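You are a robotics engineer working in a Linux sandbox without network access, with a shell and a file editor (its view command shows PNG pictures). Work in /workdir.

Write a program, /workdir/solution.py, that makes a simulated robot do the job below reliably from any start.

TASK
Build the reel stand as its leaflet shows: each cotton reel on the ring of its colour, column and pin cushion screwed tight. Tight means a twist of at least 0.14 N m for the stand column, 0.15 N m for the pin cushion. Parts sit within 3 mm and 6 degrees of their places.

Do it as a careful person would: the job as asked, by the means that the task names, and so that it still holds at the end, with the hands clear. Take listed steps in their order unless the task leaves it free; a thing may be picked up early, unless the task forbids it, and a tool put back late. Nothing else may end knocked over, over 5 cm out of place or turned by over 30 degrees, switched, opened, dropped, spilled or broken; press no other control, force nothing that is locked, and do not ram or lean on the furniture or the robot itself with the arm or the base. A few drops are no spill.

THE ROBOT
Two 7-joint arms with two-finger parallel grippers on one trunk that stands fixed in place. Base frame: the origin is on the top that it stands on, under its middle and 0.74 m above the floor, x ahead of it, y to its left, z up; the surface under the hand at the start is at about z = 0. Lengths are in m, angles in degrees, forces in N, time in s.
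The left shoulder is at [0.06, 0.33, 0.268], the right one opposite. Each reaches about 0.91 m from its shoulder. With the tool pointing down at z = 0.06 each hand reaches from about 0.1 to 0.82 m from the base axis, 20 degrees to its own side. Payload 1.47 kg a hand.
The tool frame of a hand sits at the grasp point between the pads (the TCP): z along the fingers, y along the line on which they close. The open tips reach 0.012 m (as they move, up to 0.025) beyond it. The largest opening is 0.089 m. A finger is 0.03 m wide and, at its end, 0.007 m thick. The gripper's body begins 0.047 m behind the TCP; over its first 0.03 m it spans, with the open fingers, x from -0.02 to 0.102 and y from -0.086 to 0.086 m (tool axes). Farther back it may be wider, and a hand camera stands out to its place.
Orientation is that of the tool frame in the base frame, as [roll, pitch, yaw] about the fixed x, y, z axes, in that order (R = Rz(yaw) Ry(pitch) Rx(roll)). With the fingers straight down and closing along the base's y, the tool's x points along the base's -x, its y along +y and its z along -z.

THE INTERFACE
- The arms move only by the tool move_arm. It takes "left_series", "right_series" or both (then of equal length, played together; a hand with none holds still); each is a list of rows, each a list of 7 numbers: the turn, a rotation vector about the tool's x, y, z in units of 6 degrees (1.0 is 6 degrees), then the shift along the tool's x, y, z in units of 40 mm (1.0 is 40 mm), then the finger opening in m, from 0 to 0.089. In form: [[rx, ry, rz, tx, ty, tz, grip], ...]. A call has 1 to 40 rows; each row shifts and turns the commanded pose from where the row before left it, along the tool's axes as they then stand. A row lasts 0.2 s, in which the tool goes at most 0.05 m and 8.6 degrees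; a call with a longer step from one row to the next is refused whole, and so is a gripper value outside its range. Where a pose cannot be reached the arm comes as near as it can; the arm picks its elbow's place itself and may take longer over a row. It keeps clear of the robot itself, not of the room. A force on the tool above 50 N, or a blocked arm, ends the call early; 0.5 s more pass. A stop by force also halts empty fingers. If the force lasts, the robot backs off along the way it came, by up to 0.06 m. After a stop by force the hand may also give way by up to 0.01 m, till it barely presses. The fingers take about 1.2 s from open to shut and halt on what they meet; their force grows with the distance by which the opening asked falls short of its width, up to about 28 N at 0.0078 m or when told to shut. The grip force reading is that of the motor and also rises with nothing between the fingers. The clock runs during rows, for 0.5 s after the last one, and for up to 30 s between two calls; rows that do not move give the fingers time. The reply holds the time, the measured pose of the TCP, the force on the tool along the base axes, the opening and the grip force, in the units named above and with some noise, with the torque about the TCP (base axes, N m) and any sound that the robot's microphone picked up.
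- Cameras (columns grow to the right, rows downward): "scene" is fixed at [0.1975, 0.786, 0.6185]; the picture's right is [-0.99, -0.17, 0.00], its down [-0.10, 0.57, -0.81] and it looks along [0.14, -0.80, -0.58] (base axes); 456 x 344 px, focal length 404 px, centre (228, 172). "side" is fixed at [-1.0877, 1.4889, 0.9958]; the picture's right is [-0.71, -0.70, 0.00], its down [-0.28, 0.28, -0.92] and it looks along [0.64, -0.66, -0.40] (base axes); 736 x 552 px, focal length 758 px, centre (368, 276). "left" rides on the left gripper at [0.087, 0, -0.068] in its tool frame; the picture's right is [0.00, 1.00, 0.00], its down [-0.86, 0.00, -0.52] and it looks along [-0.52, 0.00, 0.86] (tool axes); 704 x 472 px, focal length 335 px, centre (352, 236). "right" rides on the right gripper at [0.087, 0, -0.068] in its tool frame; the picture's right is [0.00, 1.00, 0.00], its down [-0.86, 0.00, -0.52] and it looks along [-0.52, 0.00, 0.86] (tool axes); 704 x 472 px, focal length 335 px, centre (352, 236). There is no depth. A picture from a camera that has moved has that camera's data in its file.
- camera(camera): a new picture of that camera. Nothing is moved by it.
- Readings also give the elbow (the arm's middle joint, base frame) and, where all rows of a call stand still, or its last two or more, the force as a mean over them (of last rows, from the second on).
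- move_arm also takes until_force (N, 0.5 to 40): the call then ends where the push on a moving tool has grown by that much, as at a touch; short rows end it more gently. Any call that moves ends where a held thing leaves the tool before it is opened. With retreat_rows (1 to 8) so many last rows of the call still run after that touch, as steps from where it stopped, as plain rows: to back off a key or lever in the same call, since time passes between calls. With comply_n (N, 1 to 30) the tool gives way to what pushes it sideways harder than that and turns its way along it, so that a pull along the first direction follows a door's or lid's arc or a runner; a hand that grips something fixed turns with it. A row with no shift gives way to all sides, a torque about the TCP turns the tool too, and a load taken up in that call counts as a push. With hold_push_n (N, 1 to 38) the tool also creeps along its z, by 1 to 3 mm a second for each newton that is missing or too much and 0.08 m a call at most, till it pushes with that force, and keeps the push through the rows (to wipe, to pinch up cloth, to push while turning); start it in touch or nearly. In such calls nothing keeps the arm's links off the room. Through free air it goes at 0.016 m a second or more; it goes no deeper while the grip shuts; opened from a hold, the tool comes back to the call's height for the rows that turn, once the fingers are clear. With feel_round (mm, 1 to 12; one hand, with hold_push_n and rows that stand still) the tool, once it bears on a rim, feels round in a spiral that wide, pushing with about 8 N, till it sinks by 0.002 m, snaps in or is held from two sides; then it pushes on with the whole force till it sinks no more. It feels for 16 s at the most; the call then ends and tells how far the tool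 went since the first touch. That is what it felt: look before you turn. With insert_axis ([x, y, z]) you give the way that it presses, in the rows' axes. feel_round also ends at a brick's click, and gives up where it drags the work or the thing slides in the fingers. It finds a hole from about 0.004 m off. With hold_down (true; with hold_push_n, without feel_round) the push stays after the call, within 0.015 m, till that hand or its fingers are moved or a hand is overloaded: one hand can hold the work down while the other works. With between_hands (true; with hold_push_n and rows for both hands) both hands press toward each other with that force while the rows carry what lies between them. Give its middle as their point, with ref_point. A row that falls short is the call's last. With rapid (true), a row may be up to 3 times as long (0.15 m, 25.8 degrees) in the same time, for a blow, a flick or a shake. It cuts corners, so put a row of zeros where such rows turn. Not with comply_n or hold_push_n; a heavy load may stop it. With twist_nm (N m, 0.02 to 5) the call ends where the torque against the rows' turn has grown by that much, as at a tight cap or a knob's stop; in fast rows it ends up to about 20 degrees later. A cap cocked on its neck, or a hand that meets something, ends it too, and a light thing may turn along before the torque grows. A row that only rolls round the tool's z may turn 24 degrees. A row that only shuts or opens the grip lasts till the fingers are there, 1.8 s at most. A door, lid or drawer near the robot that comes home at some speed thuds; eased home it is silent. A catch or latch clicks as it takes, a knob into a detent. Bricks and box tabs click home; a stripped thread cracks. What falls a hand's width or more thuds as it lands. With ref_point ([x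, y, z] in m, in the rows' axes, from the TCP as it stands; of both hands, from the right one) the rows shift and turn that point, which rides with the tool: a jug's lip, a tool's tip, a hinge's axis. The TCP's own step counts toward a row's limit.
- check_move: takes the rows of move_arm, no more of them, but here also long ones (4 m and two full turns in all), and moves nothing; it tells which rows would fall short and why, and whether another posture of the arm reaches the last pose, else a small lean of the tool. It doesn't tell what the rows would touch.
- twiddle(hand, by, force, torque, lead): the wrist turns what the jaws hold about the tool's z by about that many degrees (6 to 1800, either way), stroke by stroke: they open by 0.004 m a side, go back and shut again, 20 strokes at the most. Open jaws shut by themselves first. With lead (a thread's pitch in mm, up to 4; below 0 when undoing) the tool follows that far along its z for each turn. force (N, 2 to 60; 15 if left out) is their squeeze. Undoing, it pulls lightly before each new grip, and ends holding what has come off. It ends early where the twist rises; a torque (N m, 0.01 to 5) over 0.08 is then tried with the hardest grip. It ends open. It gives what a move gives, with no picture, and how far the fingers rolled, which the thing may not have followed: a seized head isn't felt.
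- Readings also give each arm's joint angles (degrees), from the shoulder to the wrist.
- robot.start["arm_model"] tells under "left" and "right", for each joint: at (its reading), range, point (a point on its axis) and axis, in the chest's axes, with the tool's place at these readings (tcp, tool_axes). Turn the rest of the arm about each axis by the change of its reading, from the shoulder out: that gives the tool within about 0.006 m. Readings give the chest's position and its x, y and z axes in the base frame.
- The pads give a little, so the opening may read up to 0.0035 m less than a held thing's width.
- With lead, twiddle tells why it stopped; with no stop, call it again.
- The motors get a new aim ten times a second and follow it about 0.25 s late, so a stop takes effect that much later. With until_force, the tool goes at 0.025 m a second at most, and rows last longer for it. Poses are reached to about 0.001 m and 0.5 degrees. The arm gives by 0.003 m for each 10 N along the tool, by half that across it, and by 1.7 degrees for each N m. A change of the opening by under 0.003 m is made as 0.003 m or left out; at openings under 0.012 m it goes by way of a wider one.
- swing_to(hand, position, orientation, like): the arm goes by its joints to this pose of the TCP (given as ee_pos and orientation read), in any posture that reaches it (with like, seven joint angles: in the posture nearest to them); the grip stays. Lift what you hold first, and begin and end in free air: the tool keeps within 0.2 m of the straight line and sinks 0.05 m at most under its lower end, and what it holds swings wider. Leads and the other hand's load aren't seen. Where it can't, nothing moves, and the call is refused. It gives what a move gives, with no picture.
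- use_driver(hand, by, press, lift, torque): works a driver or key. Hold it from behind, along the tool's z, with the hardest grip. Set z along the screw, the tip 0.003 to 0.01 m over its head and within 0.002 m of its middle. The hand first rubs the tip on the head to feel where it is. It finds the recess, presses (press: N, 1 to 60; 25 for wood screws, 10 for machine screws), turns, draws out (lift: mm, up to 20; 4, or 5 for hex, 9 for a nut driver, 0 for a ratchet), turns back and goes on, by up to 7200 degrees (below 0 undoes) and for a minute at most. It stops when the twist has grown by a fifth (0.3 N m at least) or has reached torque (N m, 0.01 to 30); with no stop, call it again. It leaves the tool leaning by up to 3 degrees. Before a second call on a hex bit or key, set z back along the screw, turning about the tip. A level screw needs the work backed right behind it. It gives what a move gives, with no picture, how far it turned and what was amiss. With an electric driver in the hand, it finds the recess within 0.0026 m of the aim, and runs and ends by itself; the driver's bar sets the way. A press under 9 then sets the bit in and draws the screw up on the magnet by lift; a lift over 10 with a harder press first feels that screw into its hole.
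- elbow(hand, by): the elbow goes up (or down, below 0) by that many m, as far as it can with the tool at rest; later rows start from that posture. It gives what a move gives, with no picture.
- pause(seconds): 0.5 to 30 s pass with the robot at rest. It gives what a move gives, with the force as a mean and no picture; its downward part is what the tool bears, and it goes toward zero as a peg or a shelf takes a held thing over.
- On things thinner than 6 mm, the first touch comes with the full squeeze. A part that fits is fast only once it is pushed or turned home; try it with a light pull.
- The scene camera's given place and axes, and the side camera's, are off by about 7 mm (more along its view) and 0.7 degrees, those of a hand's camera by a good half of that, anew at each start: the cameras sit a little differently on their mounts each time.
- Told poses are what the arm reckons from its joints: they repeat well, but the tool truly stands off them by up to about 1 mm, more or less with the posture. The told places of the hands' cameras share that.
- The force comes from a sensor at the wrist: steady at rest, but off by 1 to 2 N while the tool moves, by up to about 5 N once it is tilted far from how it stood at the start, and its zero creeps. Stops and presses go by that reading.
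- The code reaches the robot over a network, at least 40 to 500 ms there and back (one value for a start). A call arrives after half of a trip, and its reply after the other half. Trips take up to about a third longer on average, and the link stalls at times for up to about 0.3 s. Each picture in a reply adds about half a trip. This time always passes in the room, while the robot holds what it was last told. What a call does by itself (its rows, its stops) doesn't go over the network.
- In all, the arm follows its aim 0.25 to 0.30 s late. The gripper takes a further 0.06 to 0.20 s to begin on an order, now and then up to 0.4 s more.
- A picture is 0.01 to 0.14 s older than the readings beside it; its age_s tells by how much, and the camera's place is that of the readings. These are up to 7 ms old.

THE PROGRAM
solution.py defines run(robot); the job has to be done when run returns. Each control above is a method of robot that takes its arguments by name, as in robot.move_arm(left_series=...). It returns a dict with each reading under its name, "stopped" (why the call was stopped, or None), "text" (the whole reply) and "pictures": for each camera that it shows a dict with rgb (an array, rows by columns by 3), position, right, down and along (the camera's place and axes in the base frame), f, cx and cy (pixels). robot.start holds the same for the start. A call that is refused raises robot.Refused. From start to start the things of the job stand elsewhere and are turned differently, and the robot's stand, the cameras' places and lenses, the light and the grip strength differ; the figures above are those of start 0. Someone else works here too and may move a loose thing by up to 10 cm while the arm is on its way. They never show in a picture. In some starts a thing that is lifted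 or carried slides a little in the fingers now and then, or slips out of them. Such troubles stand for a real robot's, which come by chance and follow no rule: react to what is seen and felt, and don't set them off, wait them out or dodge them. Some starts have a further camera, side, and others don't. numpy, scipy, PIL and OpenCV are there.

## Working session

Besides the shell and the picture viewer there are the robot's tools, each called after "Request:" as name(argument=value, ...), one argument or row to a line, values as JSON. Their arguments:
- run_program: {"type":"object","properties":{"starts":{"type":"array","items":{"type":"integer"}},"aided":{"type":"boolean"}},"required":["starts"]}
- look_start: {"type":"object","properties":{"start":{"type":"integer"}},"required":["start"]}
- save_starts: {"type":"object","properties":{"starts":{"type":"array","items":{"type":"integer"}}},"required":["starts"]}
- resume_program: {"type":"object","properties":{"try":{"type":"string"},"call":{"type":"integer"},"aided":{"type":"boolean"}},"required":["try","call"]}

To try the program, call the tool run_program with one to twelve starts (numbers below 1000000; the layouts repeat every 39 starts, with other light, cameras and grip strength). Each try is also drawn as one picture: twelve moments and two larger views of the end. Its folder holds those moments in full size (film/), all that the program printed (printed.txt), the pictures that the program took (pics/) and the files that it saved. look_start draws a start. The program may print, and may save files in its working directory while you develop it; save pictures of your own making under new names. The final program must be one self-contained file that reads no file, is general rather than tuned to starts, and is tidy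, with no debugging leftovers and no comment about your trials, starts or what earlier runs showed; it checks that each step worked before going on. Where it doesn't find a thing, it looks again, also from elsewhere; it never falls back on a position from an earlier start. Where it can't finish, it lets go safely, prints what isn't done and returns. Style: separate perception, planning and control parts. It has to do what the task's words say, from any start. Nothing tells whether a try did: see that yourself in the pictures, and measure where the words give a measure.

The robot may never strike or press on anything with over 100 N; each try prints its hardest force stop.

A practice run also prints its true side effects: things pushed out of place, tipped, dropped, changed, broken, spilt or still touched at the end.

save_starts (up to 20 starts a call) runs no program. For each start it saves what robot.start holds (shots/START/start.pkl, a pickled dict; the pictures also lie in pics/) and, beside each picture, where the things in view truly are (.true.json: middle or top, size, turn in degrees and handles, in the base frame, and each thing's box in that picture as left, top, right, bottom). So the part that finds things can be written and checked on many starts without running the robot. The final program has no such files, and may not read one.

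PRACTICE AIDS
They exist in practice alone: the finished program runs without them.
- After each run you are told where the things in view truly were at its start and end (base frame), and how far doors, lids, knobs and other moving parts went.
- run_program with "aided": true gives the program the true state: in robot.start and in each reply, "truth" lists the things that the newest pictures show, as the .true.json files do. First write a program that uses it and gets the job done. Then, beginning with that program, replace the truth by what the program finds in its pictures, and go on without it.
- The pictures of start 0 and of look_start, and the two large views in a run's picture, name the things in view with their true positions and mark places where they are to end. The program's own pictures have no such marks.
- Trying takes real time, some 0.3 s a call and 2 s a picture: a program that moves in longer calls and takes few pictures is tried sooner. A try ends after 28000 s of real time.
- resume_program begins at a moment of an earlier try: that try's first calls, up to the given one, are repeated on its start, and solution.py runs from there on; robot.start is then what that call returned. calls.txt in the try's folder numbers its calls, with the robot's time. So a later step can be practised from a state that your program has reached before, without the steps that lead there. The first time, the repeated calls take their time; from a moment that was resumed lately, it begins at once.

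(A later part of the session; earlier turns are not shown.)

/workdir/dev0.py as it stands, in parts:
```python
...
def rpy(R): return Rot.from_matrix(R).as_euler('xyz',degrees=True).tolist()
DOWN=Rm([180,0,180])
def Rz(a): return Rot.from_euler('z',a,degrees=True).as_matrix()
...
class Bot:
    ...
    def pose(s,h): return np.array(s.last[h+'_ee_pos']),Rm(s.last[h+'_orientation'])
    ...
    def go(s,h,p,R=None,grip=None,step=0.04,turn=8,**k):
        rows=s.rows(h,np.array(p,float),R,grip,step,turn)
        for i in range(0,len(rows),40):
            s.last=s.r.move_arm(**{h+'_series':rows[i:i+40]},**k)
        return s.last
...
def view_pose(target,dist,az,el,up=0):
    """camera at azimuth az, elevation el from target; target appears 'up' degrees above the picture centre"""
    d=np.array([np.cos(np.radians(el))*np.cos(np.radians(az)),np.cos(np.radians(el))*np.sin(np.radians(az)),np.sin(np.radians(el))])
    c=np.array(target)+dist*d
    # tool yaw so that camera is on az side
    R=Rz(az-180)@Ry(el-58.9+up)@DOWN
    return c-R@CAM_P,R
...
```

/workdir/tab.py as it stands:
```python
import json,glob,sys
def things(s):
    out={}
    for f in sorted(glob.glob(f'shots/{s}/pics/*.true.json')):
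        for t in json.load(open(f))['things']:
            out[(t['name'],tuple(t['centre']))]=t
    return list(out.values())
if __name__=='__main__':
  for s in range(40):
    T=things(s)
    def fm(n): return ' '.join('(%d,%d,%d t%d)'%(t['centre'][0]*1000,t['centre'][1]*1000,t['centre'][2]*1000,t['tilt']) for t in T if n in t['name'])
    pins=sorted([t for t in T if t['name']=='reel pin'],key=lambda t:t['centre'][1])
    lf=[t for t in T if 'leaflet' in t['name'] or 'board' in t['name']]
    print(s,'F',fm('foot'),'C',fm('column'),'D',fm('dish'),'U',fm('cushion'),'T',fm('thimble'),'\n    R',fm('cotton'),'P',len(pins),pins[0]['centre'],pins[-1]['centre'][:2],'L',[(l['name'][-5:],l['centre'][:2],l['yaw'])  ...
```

View /workdir/v.png

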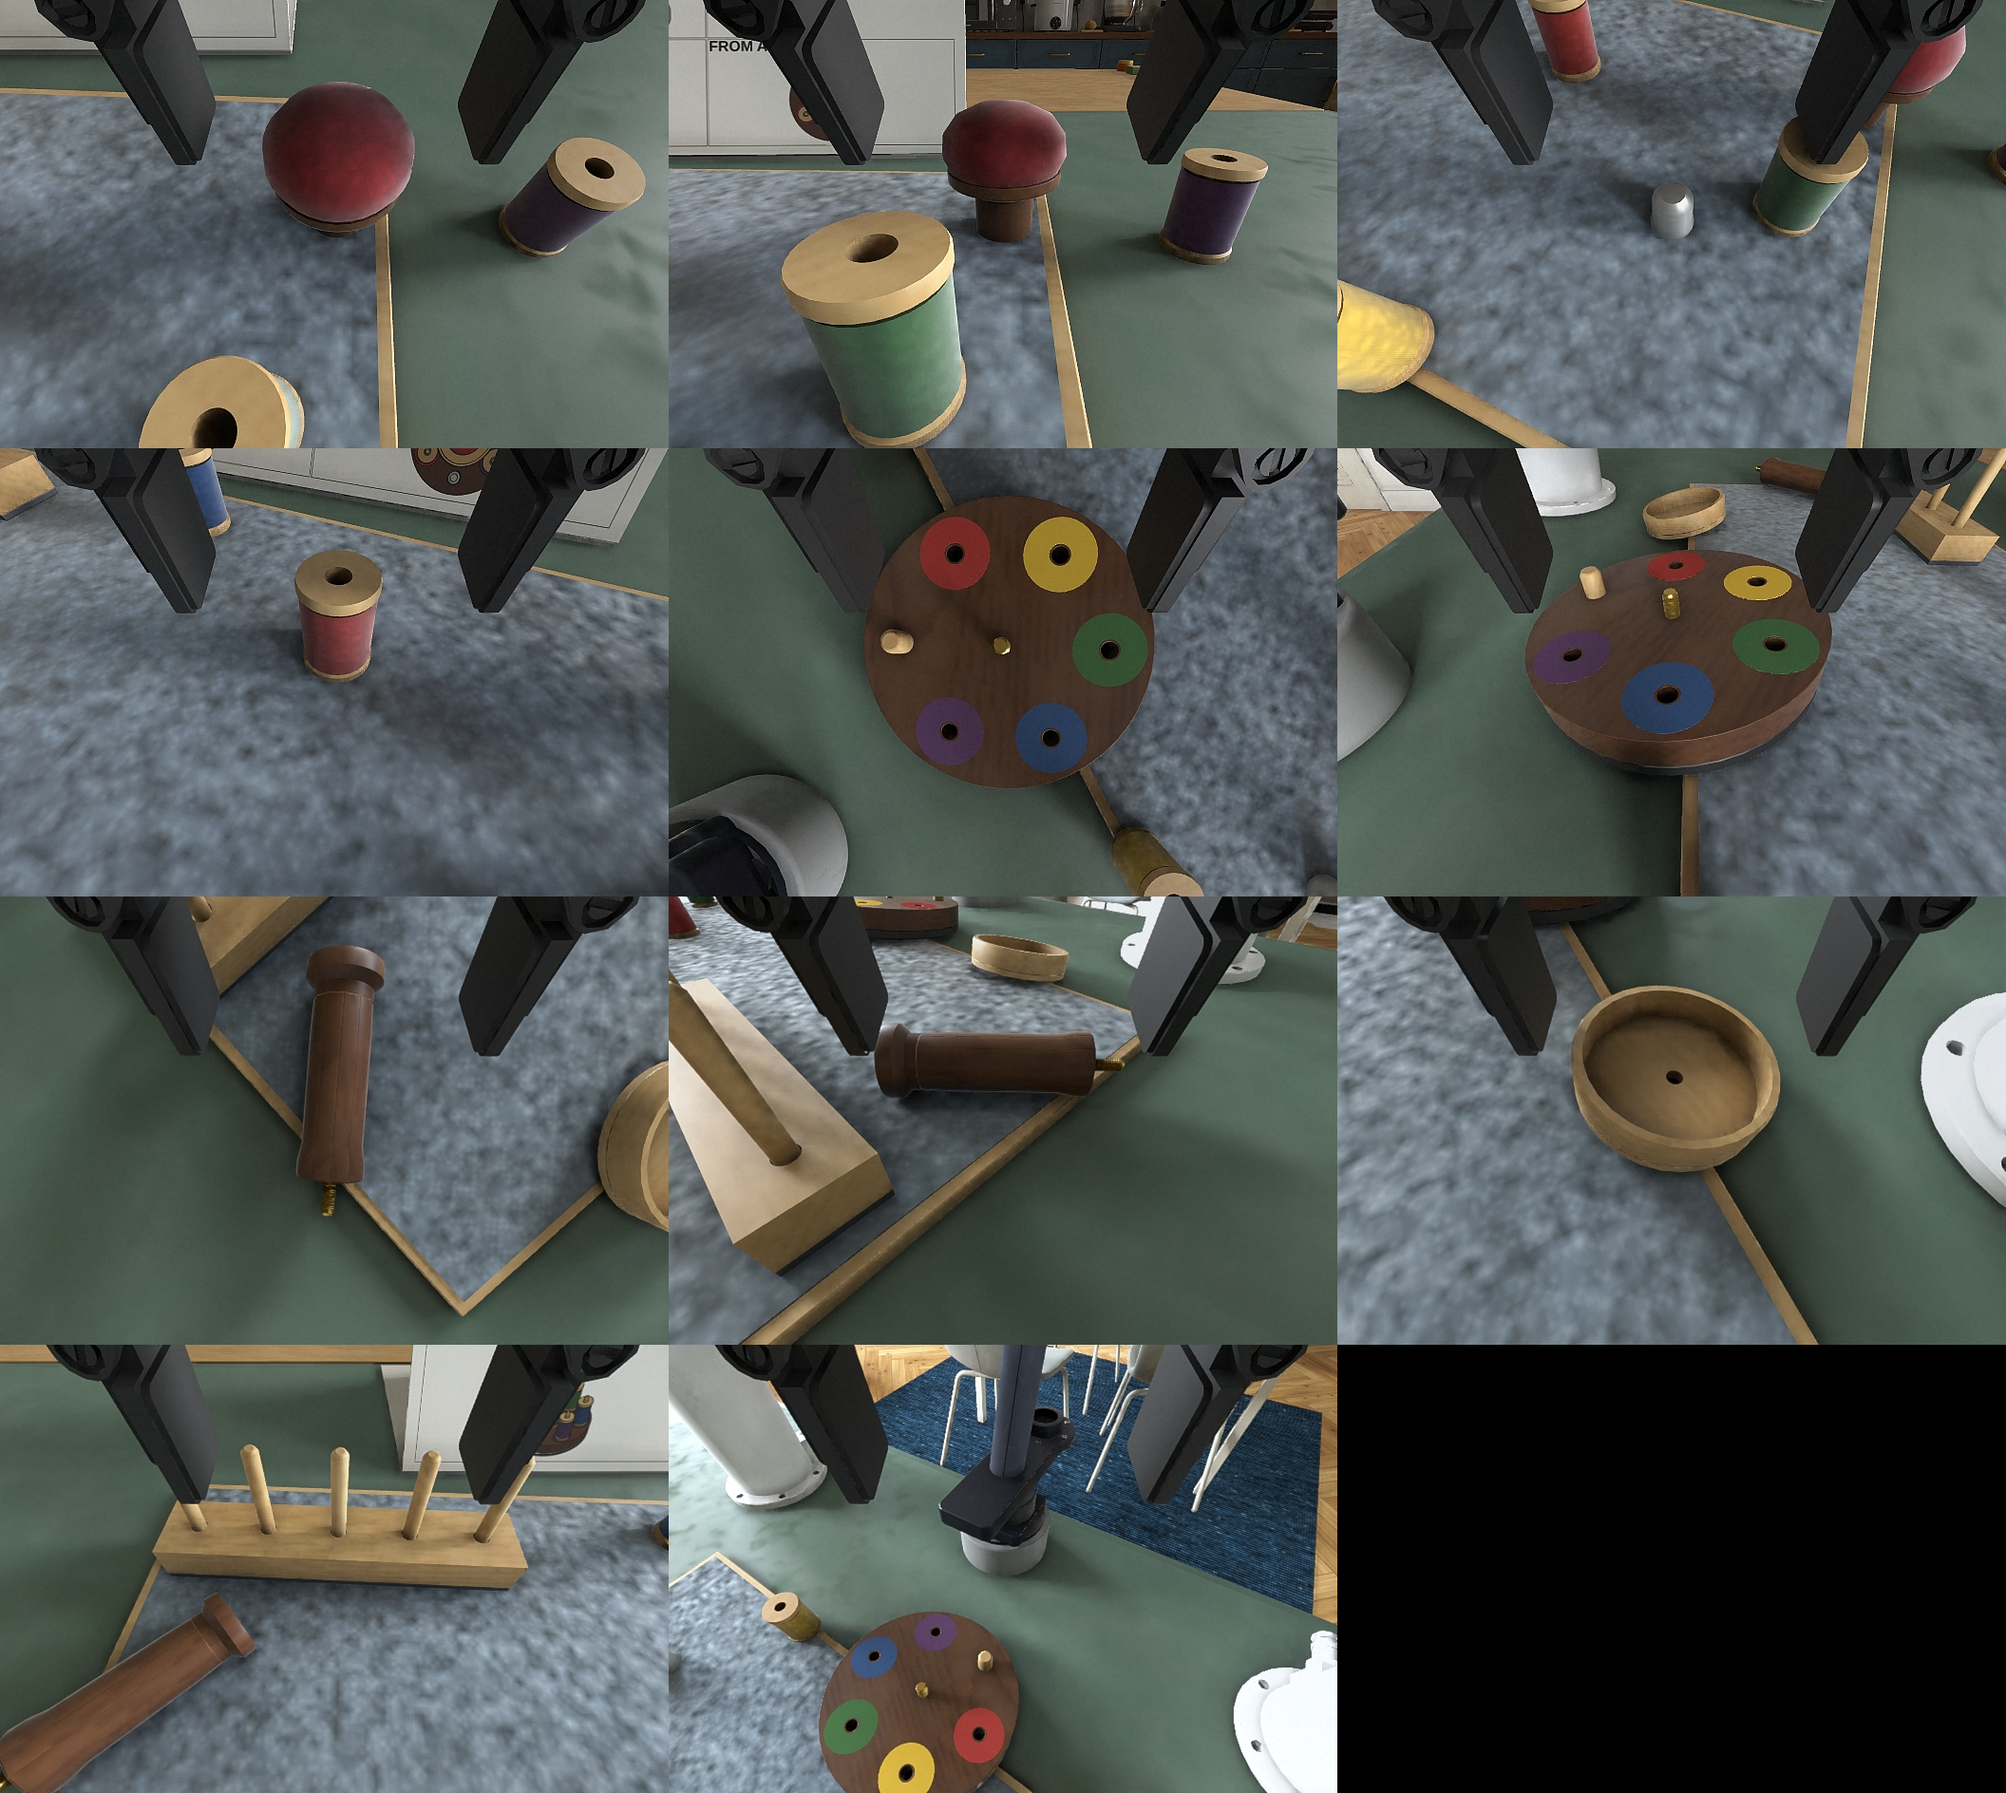

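```bash
cd /workdir
cat > solution.py <<'E'
import sys; sys.path.insert(0,'/workdir')
from dev0 import *
import pickle
def run(robot):
    b=Bot(robot)
    out=[]
    def swing(h,p,R,like=None):
        try:
            k={} if like is None else {'like':like}
            r=b.last=robot.swing_to(hand=h,position=[float(x) for x in p],orientation=rpy(R),**k)
            print(h,np.round(p,3),r[h+'_ee_pos'],r['stopped'],r[h+'_joint angles'],r['time'],r['text'][:100].split('\n')[0])
            return True
        except robot.Refused as e: print('refused',e); return False
    def pic(h,tag):
        c=robot.camera(camera=h); out.append((tag,h,c['pictures'][h],{k:v for k,v in b.last.items() if k not in('pictures','truth')}))
    F=np.array([0.290,0.030,0.033])
    swing('left',[0.25,0.45,0.3],DOWN)
    for az,el,d in ((180,60,0.17),(240,75,0.18),(300,55,0.17),(350,60,0.2),(120,60,0.17),(60,80,0.2),(200,88,0.2),(270,35,0.18)):
        p,R=view_pose(F,d,az,el,5)
        p0,_=b.pose('right'); b.go('right',[p0[0],p0[1],0.2])
        if swing('right',[p[0],p[1],0.2],R):
            r=b.go('right',p,R); print(r['right_ee_pos'],p); pic('right','foot')
    p0,_=b.pose('right'); b.go('right',[p0[0],p0[1],0.25])
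    p,R=view_pose([0.30,0.12,0.27],0.27,270,0,5)
    swing('right',p,R)
    for yaw,g in ((0,0.089),(90,0.089),(90,0.04),(90,0.008),(0,0.008)):
        swing('left',[0.30,0.12,0.2],Rz(yaw)@DOWN)
        b.go('left',[0.30,0.12,0.2],Rz(yaw)@DOWN,grip=g); b.last=robot.pause(seconds=1.0)
        pic('right','hand')
    swing('left',[0.25,0.45,0.3],DOWN)
    for t,d,az,el in (([0,0,0.15],0.36,0,15),([0,0,0.2],0.35,320,10),([0,0,0.5],0.45,340,0)):
        p,R=view_pose(t,d,az,el,0)
        if swing('right',p,R): pic('right','pole')
    pickle.dump(out,open('close.pkl','wb'))
E
```

```text
(no output)
```

Request:
run_program(
  starts=[2],
)

```text
start 2: the program ran to its end; ended at 76 s after 62 calls; force stops 0; side effects: none; picture: runs/005_start2/film.png
truly, at the start (base frame, m): round stand foot middle [0.29, 0.03, 0.03], turned -90.0 degrees; reel pin middle [0.365, 0.315, 0.049], turned -90.0 degrees; cotton reel middle [0.262, -0.123, 0.031], turned 111.0 degrees; reel pin middle [0.365, 0.275, 0.049], turned -90.0 degrees; cotton reel middle [0.419, 0.145, 0.031], turned 42.0 degrees; reel pin middle [0.365, 0.235, 0.049], turned -90.0 degrees; cotton reel middle [0.349, -0.271, 0.031], turned -47.0 degrees; reel pin middle [0.365, 0.195, 0.049], turned -90.0 degrees; cotton reel middle [0.432, -0.328, 0.022], turned 18.0 degrees; reel pin middle [0.365, 0.155, 0.049], turned -90.0 degrees; cotton reel middle [0.295, -0.222, 0.031], turned -127.0 degrees; steel thimble middle [0.132, 0.1, 0.011], turned 72.0 degrees; button dish middle [0.239, 0.308, 0.019], turned 72.0 degrees; stand column middle [0.12, -0.038, 0.02], turned 35.0 degrees; pin cushion middle [0.216, -0.262, 0.038], turned -65.0 degrees; reel stand leaflet middle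 [0.556, -0.022, 0.133], turned -91.0 degrees
truly, at the end (base frame, m): round stand foot middle [0.29, 0.03, 0.03], turned -90.0 degrees; reel pin middle [0.365, 0.315, 0.049], turned -90.0 degrees; cotton reel middle [0.262, -0.123, 0.031], turned 111.0 degrees; reel pin middle [0.365, 0.275, 0.049], turned -90.0 degrees; cotton reel middle [0.419, 0.145, 0.031], turned 42.0 degrees; reel pin middle [0.365, 0.235, 0.049], turned -90.0 degrees; cotton reel middle [0.349, -0.271, 0.031], turned -47.0 degrees; reel pin middle [0.365, 0.195, 0.049], turned -90.0 degrees; cotton reel middle [0.432, -0.328, 0.022], turned 18.0 degrees; reel pin middle [0.365, 0.155, 0.049], turned -90.0 degrees; cotton reel middle [0.295, -0.222, 0.031], turned -127.0 degrees; steel thimble middle [0.132, 0.1, 0.011], turned 72.0 degrees; button dish middle [0.239, 0.308, 0.019], turned 72.0 degrees; stand column middle [0.12, -0.038, 0.02], turned 35.0 degrees; pin cushion middle [0.216, -0.262, 0.038], turned -65.0 degrees; pin block middle [0.365, 0.235, 0.021], turned -90.0 degrees
.7, 125.9, 7.4, 62.1, -128.5] 4.2 time: 4.2
[0.2846, 0.0304, 0.1028] [0.28428144 0.03       0.10336436]
right [0.295 0.039 0.2  ] [0.2953, 0.0386, 0.2] None [1.3, 26.6, 66.9, 103.2, -20.5, 88.5, -164.9] 8.6 time: 8.6
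[0.2955, 0.0392, 0.1118] [0.29504987 0.03874664 0.11210609]
right [0.296 0.02  0.2  ] [0.296, 0.0197, 0.1995] None [-28.0, -34.2, 74.4, 127.2, 34.9, 67.8, 88.5] 16.9 time: 16.9
[0.2957, 0.0195, 0.1037] [0.29591473 0.01975539 0.1025982 ]
right [0.31  0.026 0.2  ] [0.3108, 0.0266, 0.1994] None [-1.5, -11.5, 56.5, 129.3, 5.0, 54.7, 62.0] 20.7 time: 20.7
[0.3098, 0.0267, 0.1294] [0.31040379 0.02640226 0.12934513]
right [0.287 0.035 0.2  ] [0.2872, 0.0347, 0.1996] None [53.5, -7.6, 2.1, 130.9, 6.8, 54.1, -68.1] 26.2 time: 26.2
[0.2867, 0.036, 0.1034] [0.28714072 0.03495241 0.10336436]
right [0.283 0.018 0.2  ] [0.2835, 0.0179, 0.2001] None [24.7, -28.1, 34.6, 153.7, 36.1, 27.3, -29.2] 30.3 time: 30.3
[0.2821, 0.018, 0.1306] [0.28325855 0.01832347 0.13062097]
right [0.315 0.039 0.2  ] [0.3154, 0.039, 0.1997] None [2.2, 34.6, 57.9, 93.5, -6.7, 94.0, -137.2] 35.2 time: 35.2
[0.315, 0.0391, 0.1285] [0.31531334 0.0392133  0.12779447]
right [ 0.29  -0.013  0.2  ] [0.2898, -0.0134, 0.1996] None [-3.9, -33.9, 48.0, 145.8, 49.3, 55.6, 103.2] 42.7 time: 42.7
[0.2905, -0.0127, 0.1003] [ 0.29       -0.01311156  0.10009077]
right [ 0.3   -0.044  0.3  ] [0.3, -0.0442, 0.2999] None [10.4, -43.0, 13.6, 155.2, 69.8, 64.0, 79.6] 46.7 time: 46.7
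left [0.3  0.12 0.2 ] [0.2998, 0.1193, 0.2] None [76.0, -33.2, -31.5, 147.6, -18.8, 62.8, -122.4] 48.6 time: 48.6
left [0.3  0.12 0.2 ] [0.3, 0.1199, 0.1999] None [15.2, -30.7, 24.0, 147.7, 13.4, 61.6, -60.3] 53.0 time: 53.0
left [0.3  0.12 0.2 ] [0.3002, 0.1203, 0.1998] None [15.3, -30.8, 23.6, 147.9, 13.6, 61.5, -60.6] 56.3 time: 56.3
left [0.3  0.12 0.2 ] [0.3, 0.1201, 0.1998] None [15.4, -30.8, 23.6, 147.9, 13.6, 61.4, -60.7] 60.0 time: 60.0
left [0.3  0.12 0.2 ] [0.2997, 0.1199, 0.1997] None [52.4, -28.8, -10.3, 148.3, -5.8, 60.1, -133.9] 65.2 time: 65.2
left [0.25 0.45 0.3 ] [0.2499, 0.4505, 0.3001] None [47.1, -80.0, -35.4, 140.5, -37.8, 111.9, -156.0] 69.4 time: 69.4
right [ 0.238 -0.     0.255] [0.2378, 0.0003, 0.2552] None [34.9, 4.5, 8.2, 111.8, 28.0, 97.7, 38.3] 71.1 time: 71.1
right [ 0.181 -0.152  0.282] [0.1812, -0.1525, 0.2817] None [11.1, -39.1, -0.7, 149.4, 36.3, 102.4, 48.0] 72.9 time: 72.9
right [ 0.326 -0.119  0.539] [0.3259, -0.1186, 0.5395] None [6.0, 12.9, 6.2, 64.2, 51.5, 145.6, 65.1] 75.4 time: 75.4
```

```bash
cd /workdir; cat > vis.py <<'E'
import numpy as np, cv2, pickle, glob
from PIL import Image
from dev0 import *
def camR(p): return np.array([p['right'],p['down'],p['along']]).T
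def proj(p,X):
    d=(np.asarray(X)-p['position'])@camR(p); return d[...,:2]/d[...,2:]*p['f']+[p['cx'],p['cy']]
def ortho(p,o,u,v,ur,vr,res,grid=0.01,lab=2,gain=1.0):
    U,V=np.meshgrid(np.arange(ur[0],ur[1],res),np.arange(vr[1],vr[0],-res))
    uv=proj(p,np.array(o)+U[...,None]*np.array(u)+V[...,None]*np.array(v)).astype(np.float32)-0.5
    im=cv2.remap(p['rgb'],uv[...,0],uv[...,1],cv2.INTER_CUBIC)
    im=(255*(im/255.)**(1/gain)).astype(np.uint8)
    ov=im.copy()
    for k in range(int(np.ceil(ur[0]/grid)),int(ur[1]/grid)+1):
        x=int(round((k*grid-ur[0])/res)); cv2.line(ov,(x,0),(x,im.shape[0]),(0,255,255),1)
    for k in range(int(np.ceil(vr[0]/grid)),int(vr[1]/grid)+1):
        y=int(round((vr[1]-k*grid)/res)); cv2.line(ov,(0,y),(im.shape[1],y),(0,255,255),1)
    im=cv2.addWeighted(im,0.75,ov,0.25,0)
    for k in range(int(np.ceil(ur[0]/grid)),int(ur[1]/grid)+1):
        if k%lab==0: cv2.putText(im,str(int(round(k*grid*1000))),(int((k*grid-ur[0])/res)-8,12),0,0.35,(255,255,0),1)
    for k in range(int(np.ceil(vr[0]/grid)),int(vr[1]/grid)+1):
        if k%lab==0: cv2.putText(im,str(int(round(k*grid*1000))),(0,int((vr[1]-k*grid)/res)+4),0,0.35,(255,255,0),1)
    return im
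def save(ims,cols,name='v.png'):
    h=max(i.shape[0] for i in ims); w=max(i.shape[1] for i in ims)
    ims=[np.pad(i,((0,h-i.shape[0]),(0,w-i.shape[1]),(0,0))) for i in ims]
    while len(ims)%cols: ims.append(np.zeros_like(ims[0]))
    Image.fromarray(np.vstack([np.hstack(ims[i:i+cols]) for i in range(0,len(ims),cols)])).save(name)
E
python3 -c "
from vis import *
o=pickle.load(open('runs/005_start2/close.pkl','rb'))
ims=[]
for t,h,p,r in o:
    if t=='hand':
        ims.append(ortho(p,r['left_ee_pos'],[-1,0,0],[0,0,1],(-0.12,0.13),(-0.04,0.22),0.0005,gain=1.6))
save(ims,3)
save([p['rgb'][::-1,::-1] for t,h,p,r in o if t=='pole'],3,'v2.png')
"
```

```text
(no output)
```

View /workdir/v.png

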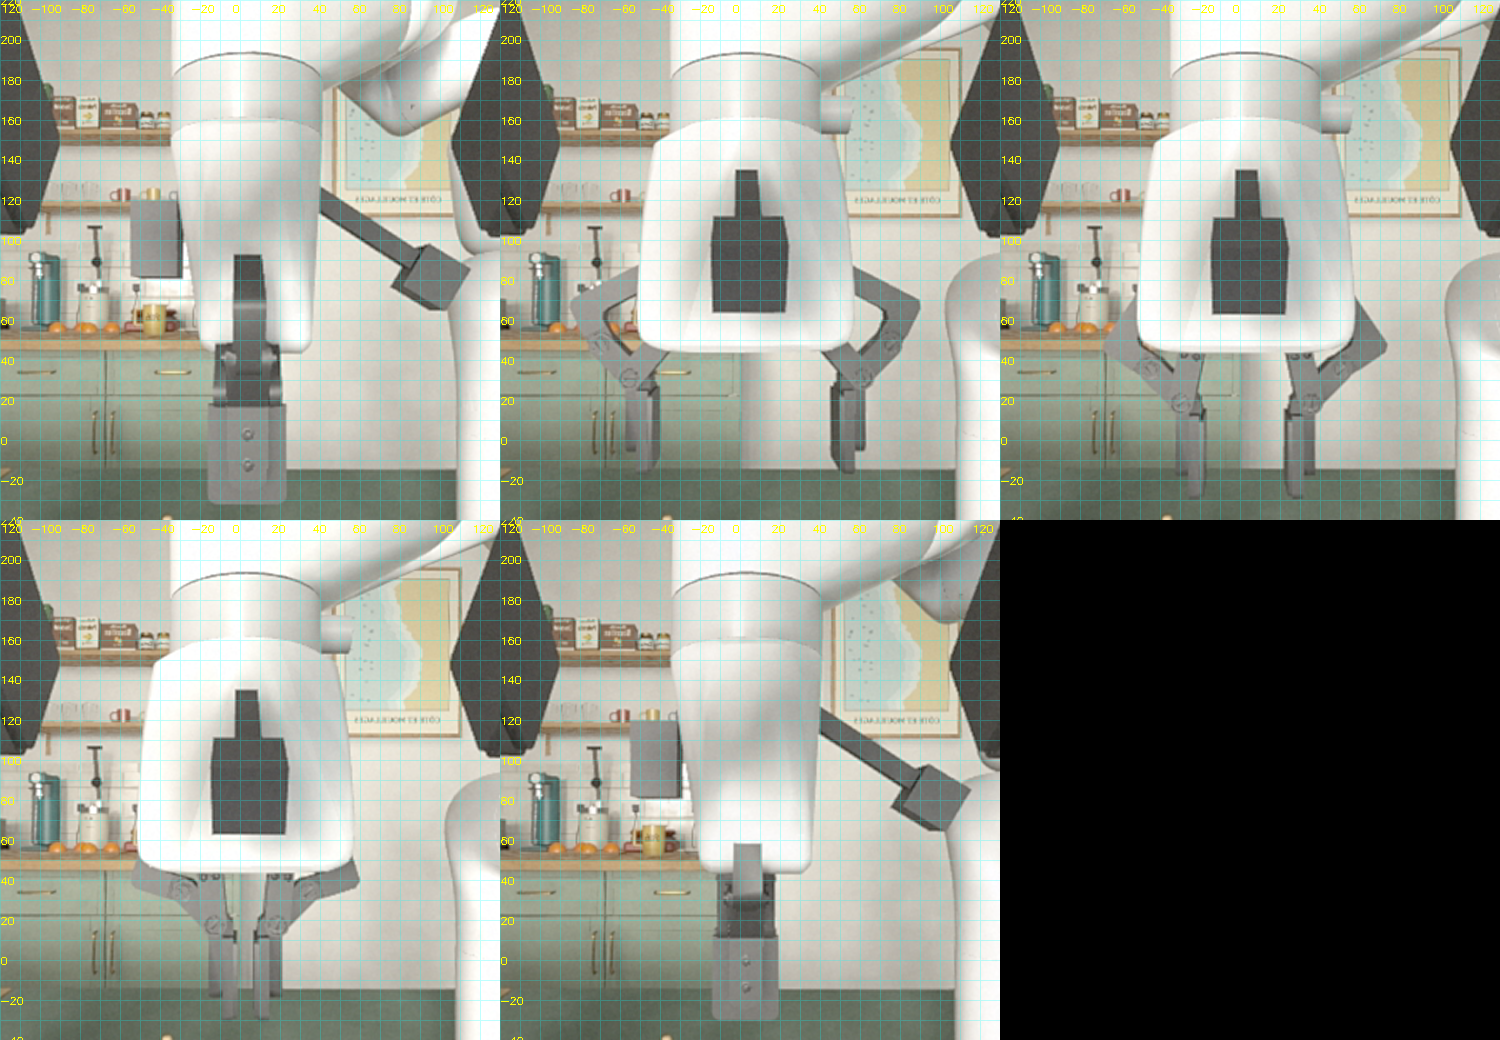

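View /workdir/v2.png

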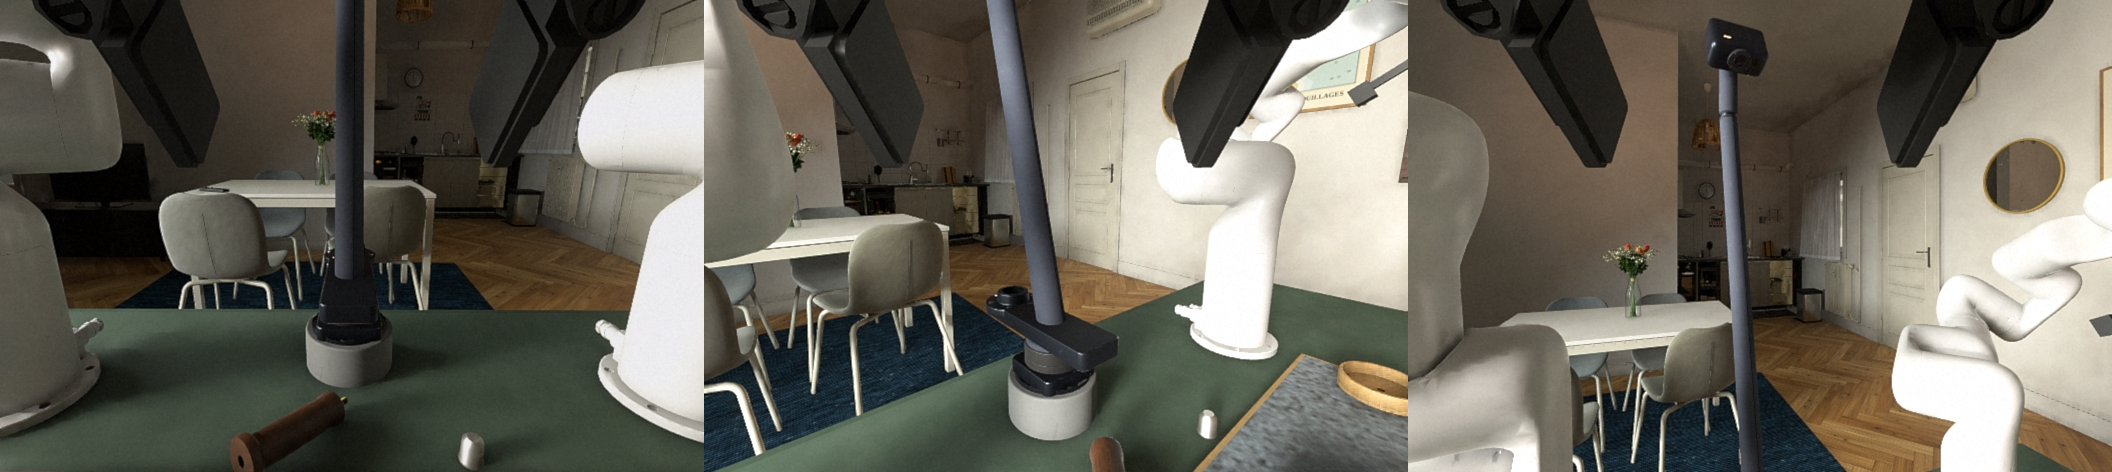

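```bash
cd /workdir
python3 -c "
from vis import *
ims=[]
for s in range(40):
    d=pickle.load(open(f'shots/{s}/start.pkl','rb'))
    ims.append(cv2.resize(d['pictures']['right' if s%2 else 'left']['rgb'][:260],(396,146),interpolation=cv2.INTER_AREA))
save(ims,5)
"
```

```text
(no output)
```

View /workdir/v.png

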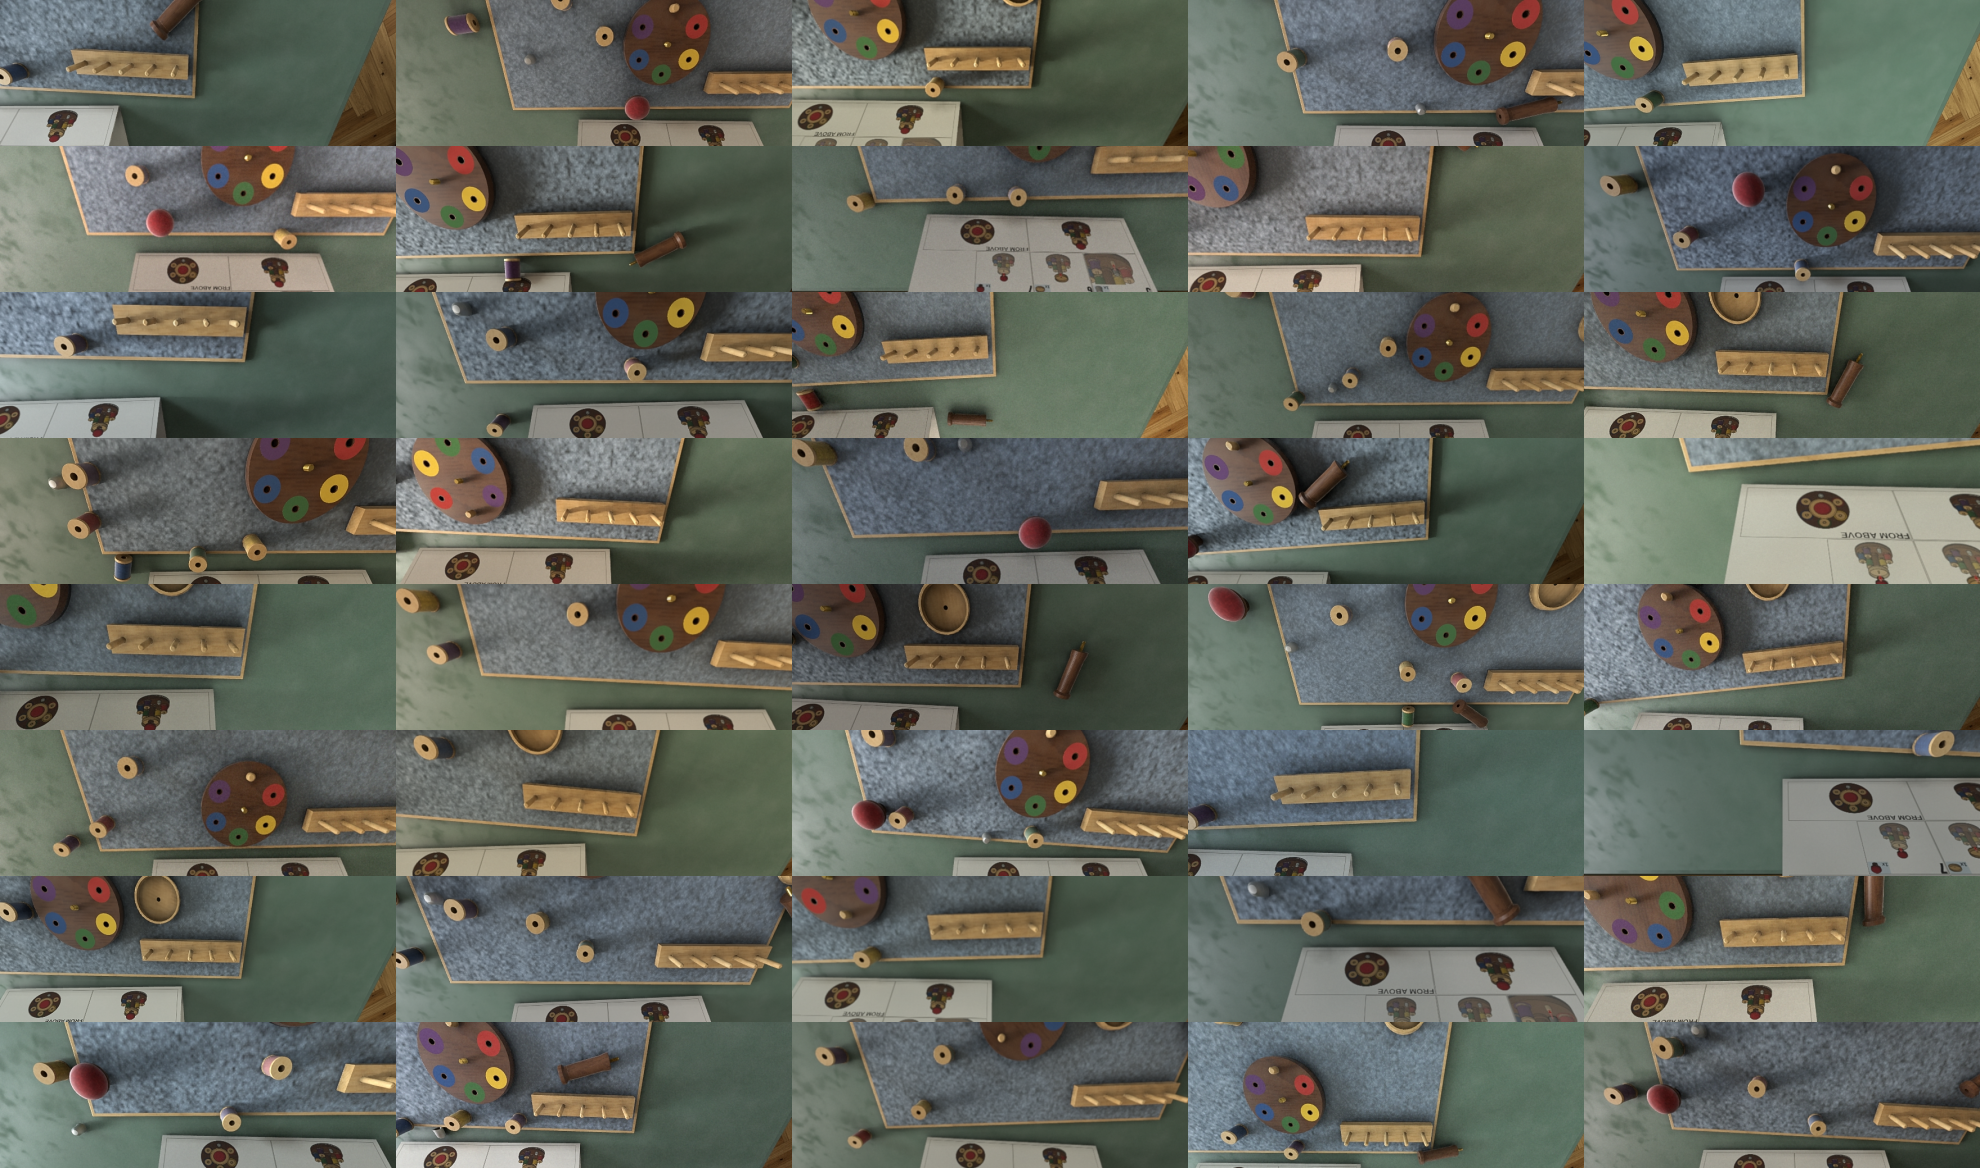

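```bash
cd /workdir; cat > cal0.py <<'E'
from vis import *
from scipy.optimize import least_squares
def toolpose(p):
    R=camR(p)@CAM_R.T; return p['position']-R@CAM_P,R
def fixed(p,x):
    t,R=toolpose(p); Rc=R@CAM_R@Rot.from_rotvec(x[3:6]).as_matrix()
    q=dict(p); q['position']=t+R@(CAM_P+x[:3]); q['right'],q['down'],q['along']=Rc.T
    if len(x)>6: q['f']=p['f']*(1+x[6])
    return q
def ringpts(p,X,r=0.019):
    a=np.linspace(0,2*np.pi,72,endpoint=False); out=[]
    d=np.stack([np.cos(a),np.sin(a),0*a],1)
    s=np.linspace(-0.006,0.006,61)
    P=X+d[:,None]*(r+s)[None,:,None]
    uv=(proj(p,P)-0.5).astype(np.float32)
    c=cv2.remap(cv2.GaussianBlur(p['rgb'].astype(np.float32),(0,0),0.8),uv[...,0],uv[...,1],cv2.INTER_CUBIC)
    g=np.linalg.norm(c[:,4:]-c[:,:-4],axis=2); k=g.argmax(1)
    w=np.clip(g-0.7*g.max(1,keepdims=True),0,None)*(abs(np.arange(g.shape[1])-k[:,None])<6)
    ss=(w*s[2:-2]).sum(1)/w.sum(1)
    return proj(p,X+d*(r+ss)[:,None])
def back(p,uv,z):
    d=np.c_[(uv-[p['cx'],p['cy']])/p['f'],np.ones(len(uv))]@camR(p).T
    return p['position']+d*((z-p['position'][2])/d[:,2])[:,None]
def calib(pics,F,yaw):
    x=np.r_[np.zeros(7),F,np.radians(yaw),0.053,0.019]
    def cen(x): 
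        a=x[10]+np.radians([-30,30,90,150,210]); return x[7:10]+x[11]*np.stack([np.cos(a),np.sin(a),0*a],1)
    for it in range(6):
        obs=[[ringpts(fixed(p,x[:7]),c,x[12]) for c in cen(x)] for p in pics]
        def res(x,split=False):
            o=[]
            for p,ob in zip(pics,obs):
                q=fixed(p,x[:7]); o.append(np.concatenate([np.linalg.norm(back(q,u,x[9])-c,axis=1)-x[12] for u,c in zip(ob,cen(x))])*1000)
            return o if split else np.r_[np.concatenate(o),x[6]*1e5]
        x=least_squares(res,x,loss='cauchy',f_scale=1.0 if it<3 else 0.3,x_scale=1e-3).x
    print(np.round(x[:3]*1000,2),np.round(np.degrees(x[3:6]),2),np.round(x[6:],5),[round(float(np.median(abs(r))),3) for r in res(x,True)])
    return x
if __name__=='__main__':
    o=pickle.load(open('runs/005_start2/close.pkl','rb'))
    for t,h,p,r in o[:8]:
        tp,R=toolpose(p); print(np.round((tp-r['right_ee_pos'])@R*1000,2),np.round(Rot.from_matrix(R.T@Rm(r['right_orientation'])).as_rotvec(degrees=True),2))
    pics=[p for t,h,p,r in o if t=='foot']
    x=calib(pics,[0.29,0.03,0.033],-90)
    np.save('x005.npy',x)
    ims=[ortho(fixed(p,x[:7]),x[7:10],[1,0,0],[0,1,0],(-0.09,0.09),(-0.09,0.09),0.00025) for p in (pics[6],)]
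    ims.append(ortho(fixed(pics[7],x[:7]),x[7:10],[-1,0,0],[0,0,1],(-0.09,0.09),(-0.09,0.09),0.00025))
    save(ims,2)
E
python3 cal0.py
```

```text
[ 0.45 -0.57  0.27] [-0.04  0.09 -0.12]
[0.41 0.59 0.54] [-0.04  0.1  -0.16]
[-0.58  0.93  0.65] [-0.14 -0.07 -0.07]
[-0.85  0.26  0.27] [-0.03 -0.07 -0.13]
[-0.79 -1.03 -0.06] [ 0.11  0.15 -0.15]
[-1.13 -0.22 -0.12] [ 0.17 -0.   -0.06]
[ 0.29 -0.23  0.74] [ 0.03  0.06 -0.16]
[-0.06  0.57 -0.  ] [-0.19  0.01 -0.08]
[ 1.03 -2.53  0.81] [-0.22 -0.02  0.16] [ 0.       0.28972  0.02921  0.03471 -1.57491  0.05376  0.01854] [0.095, 0.2, 0.151, 0.263, 0.108, 0.1, 0.058, 0.181]
```

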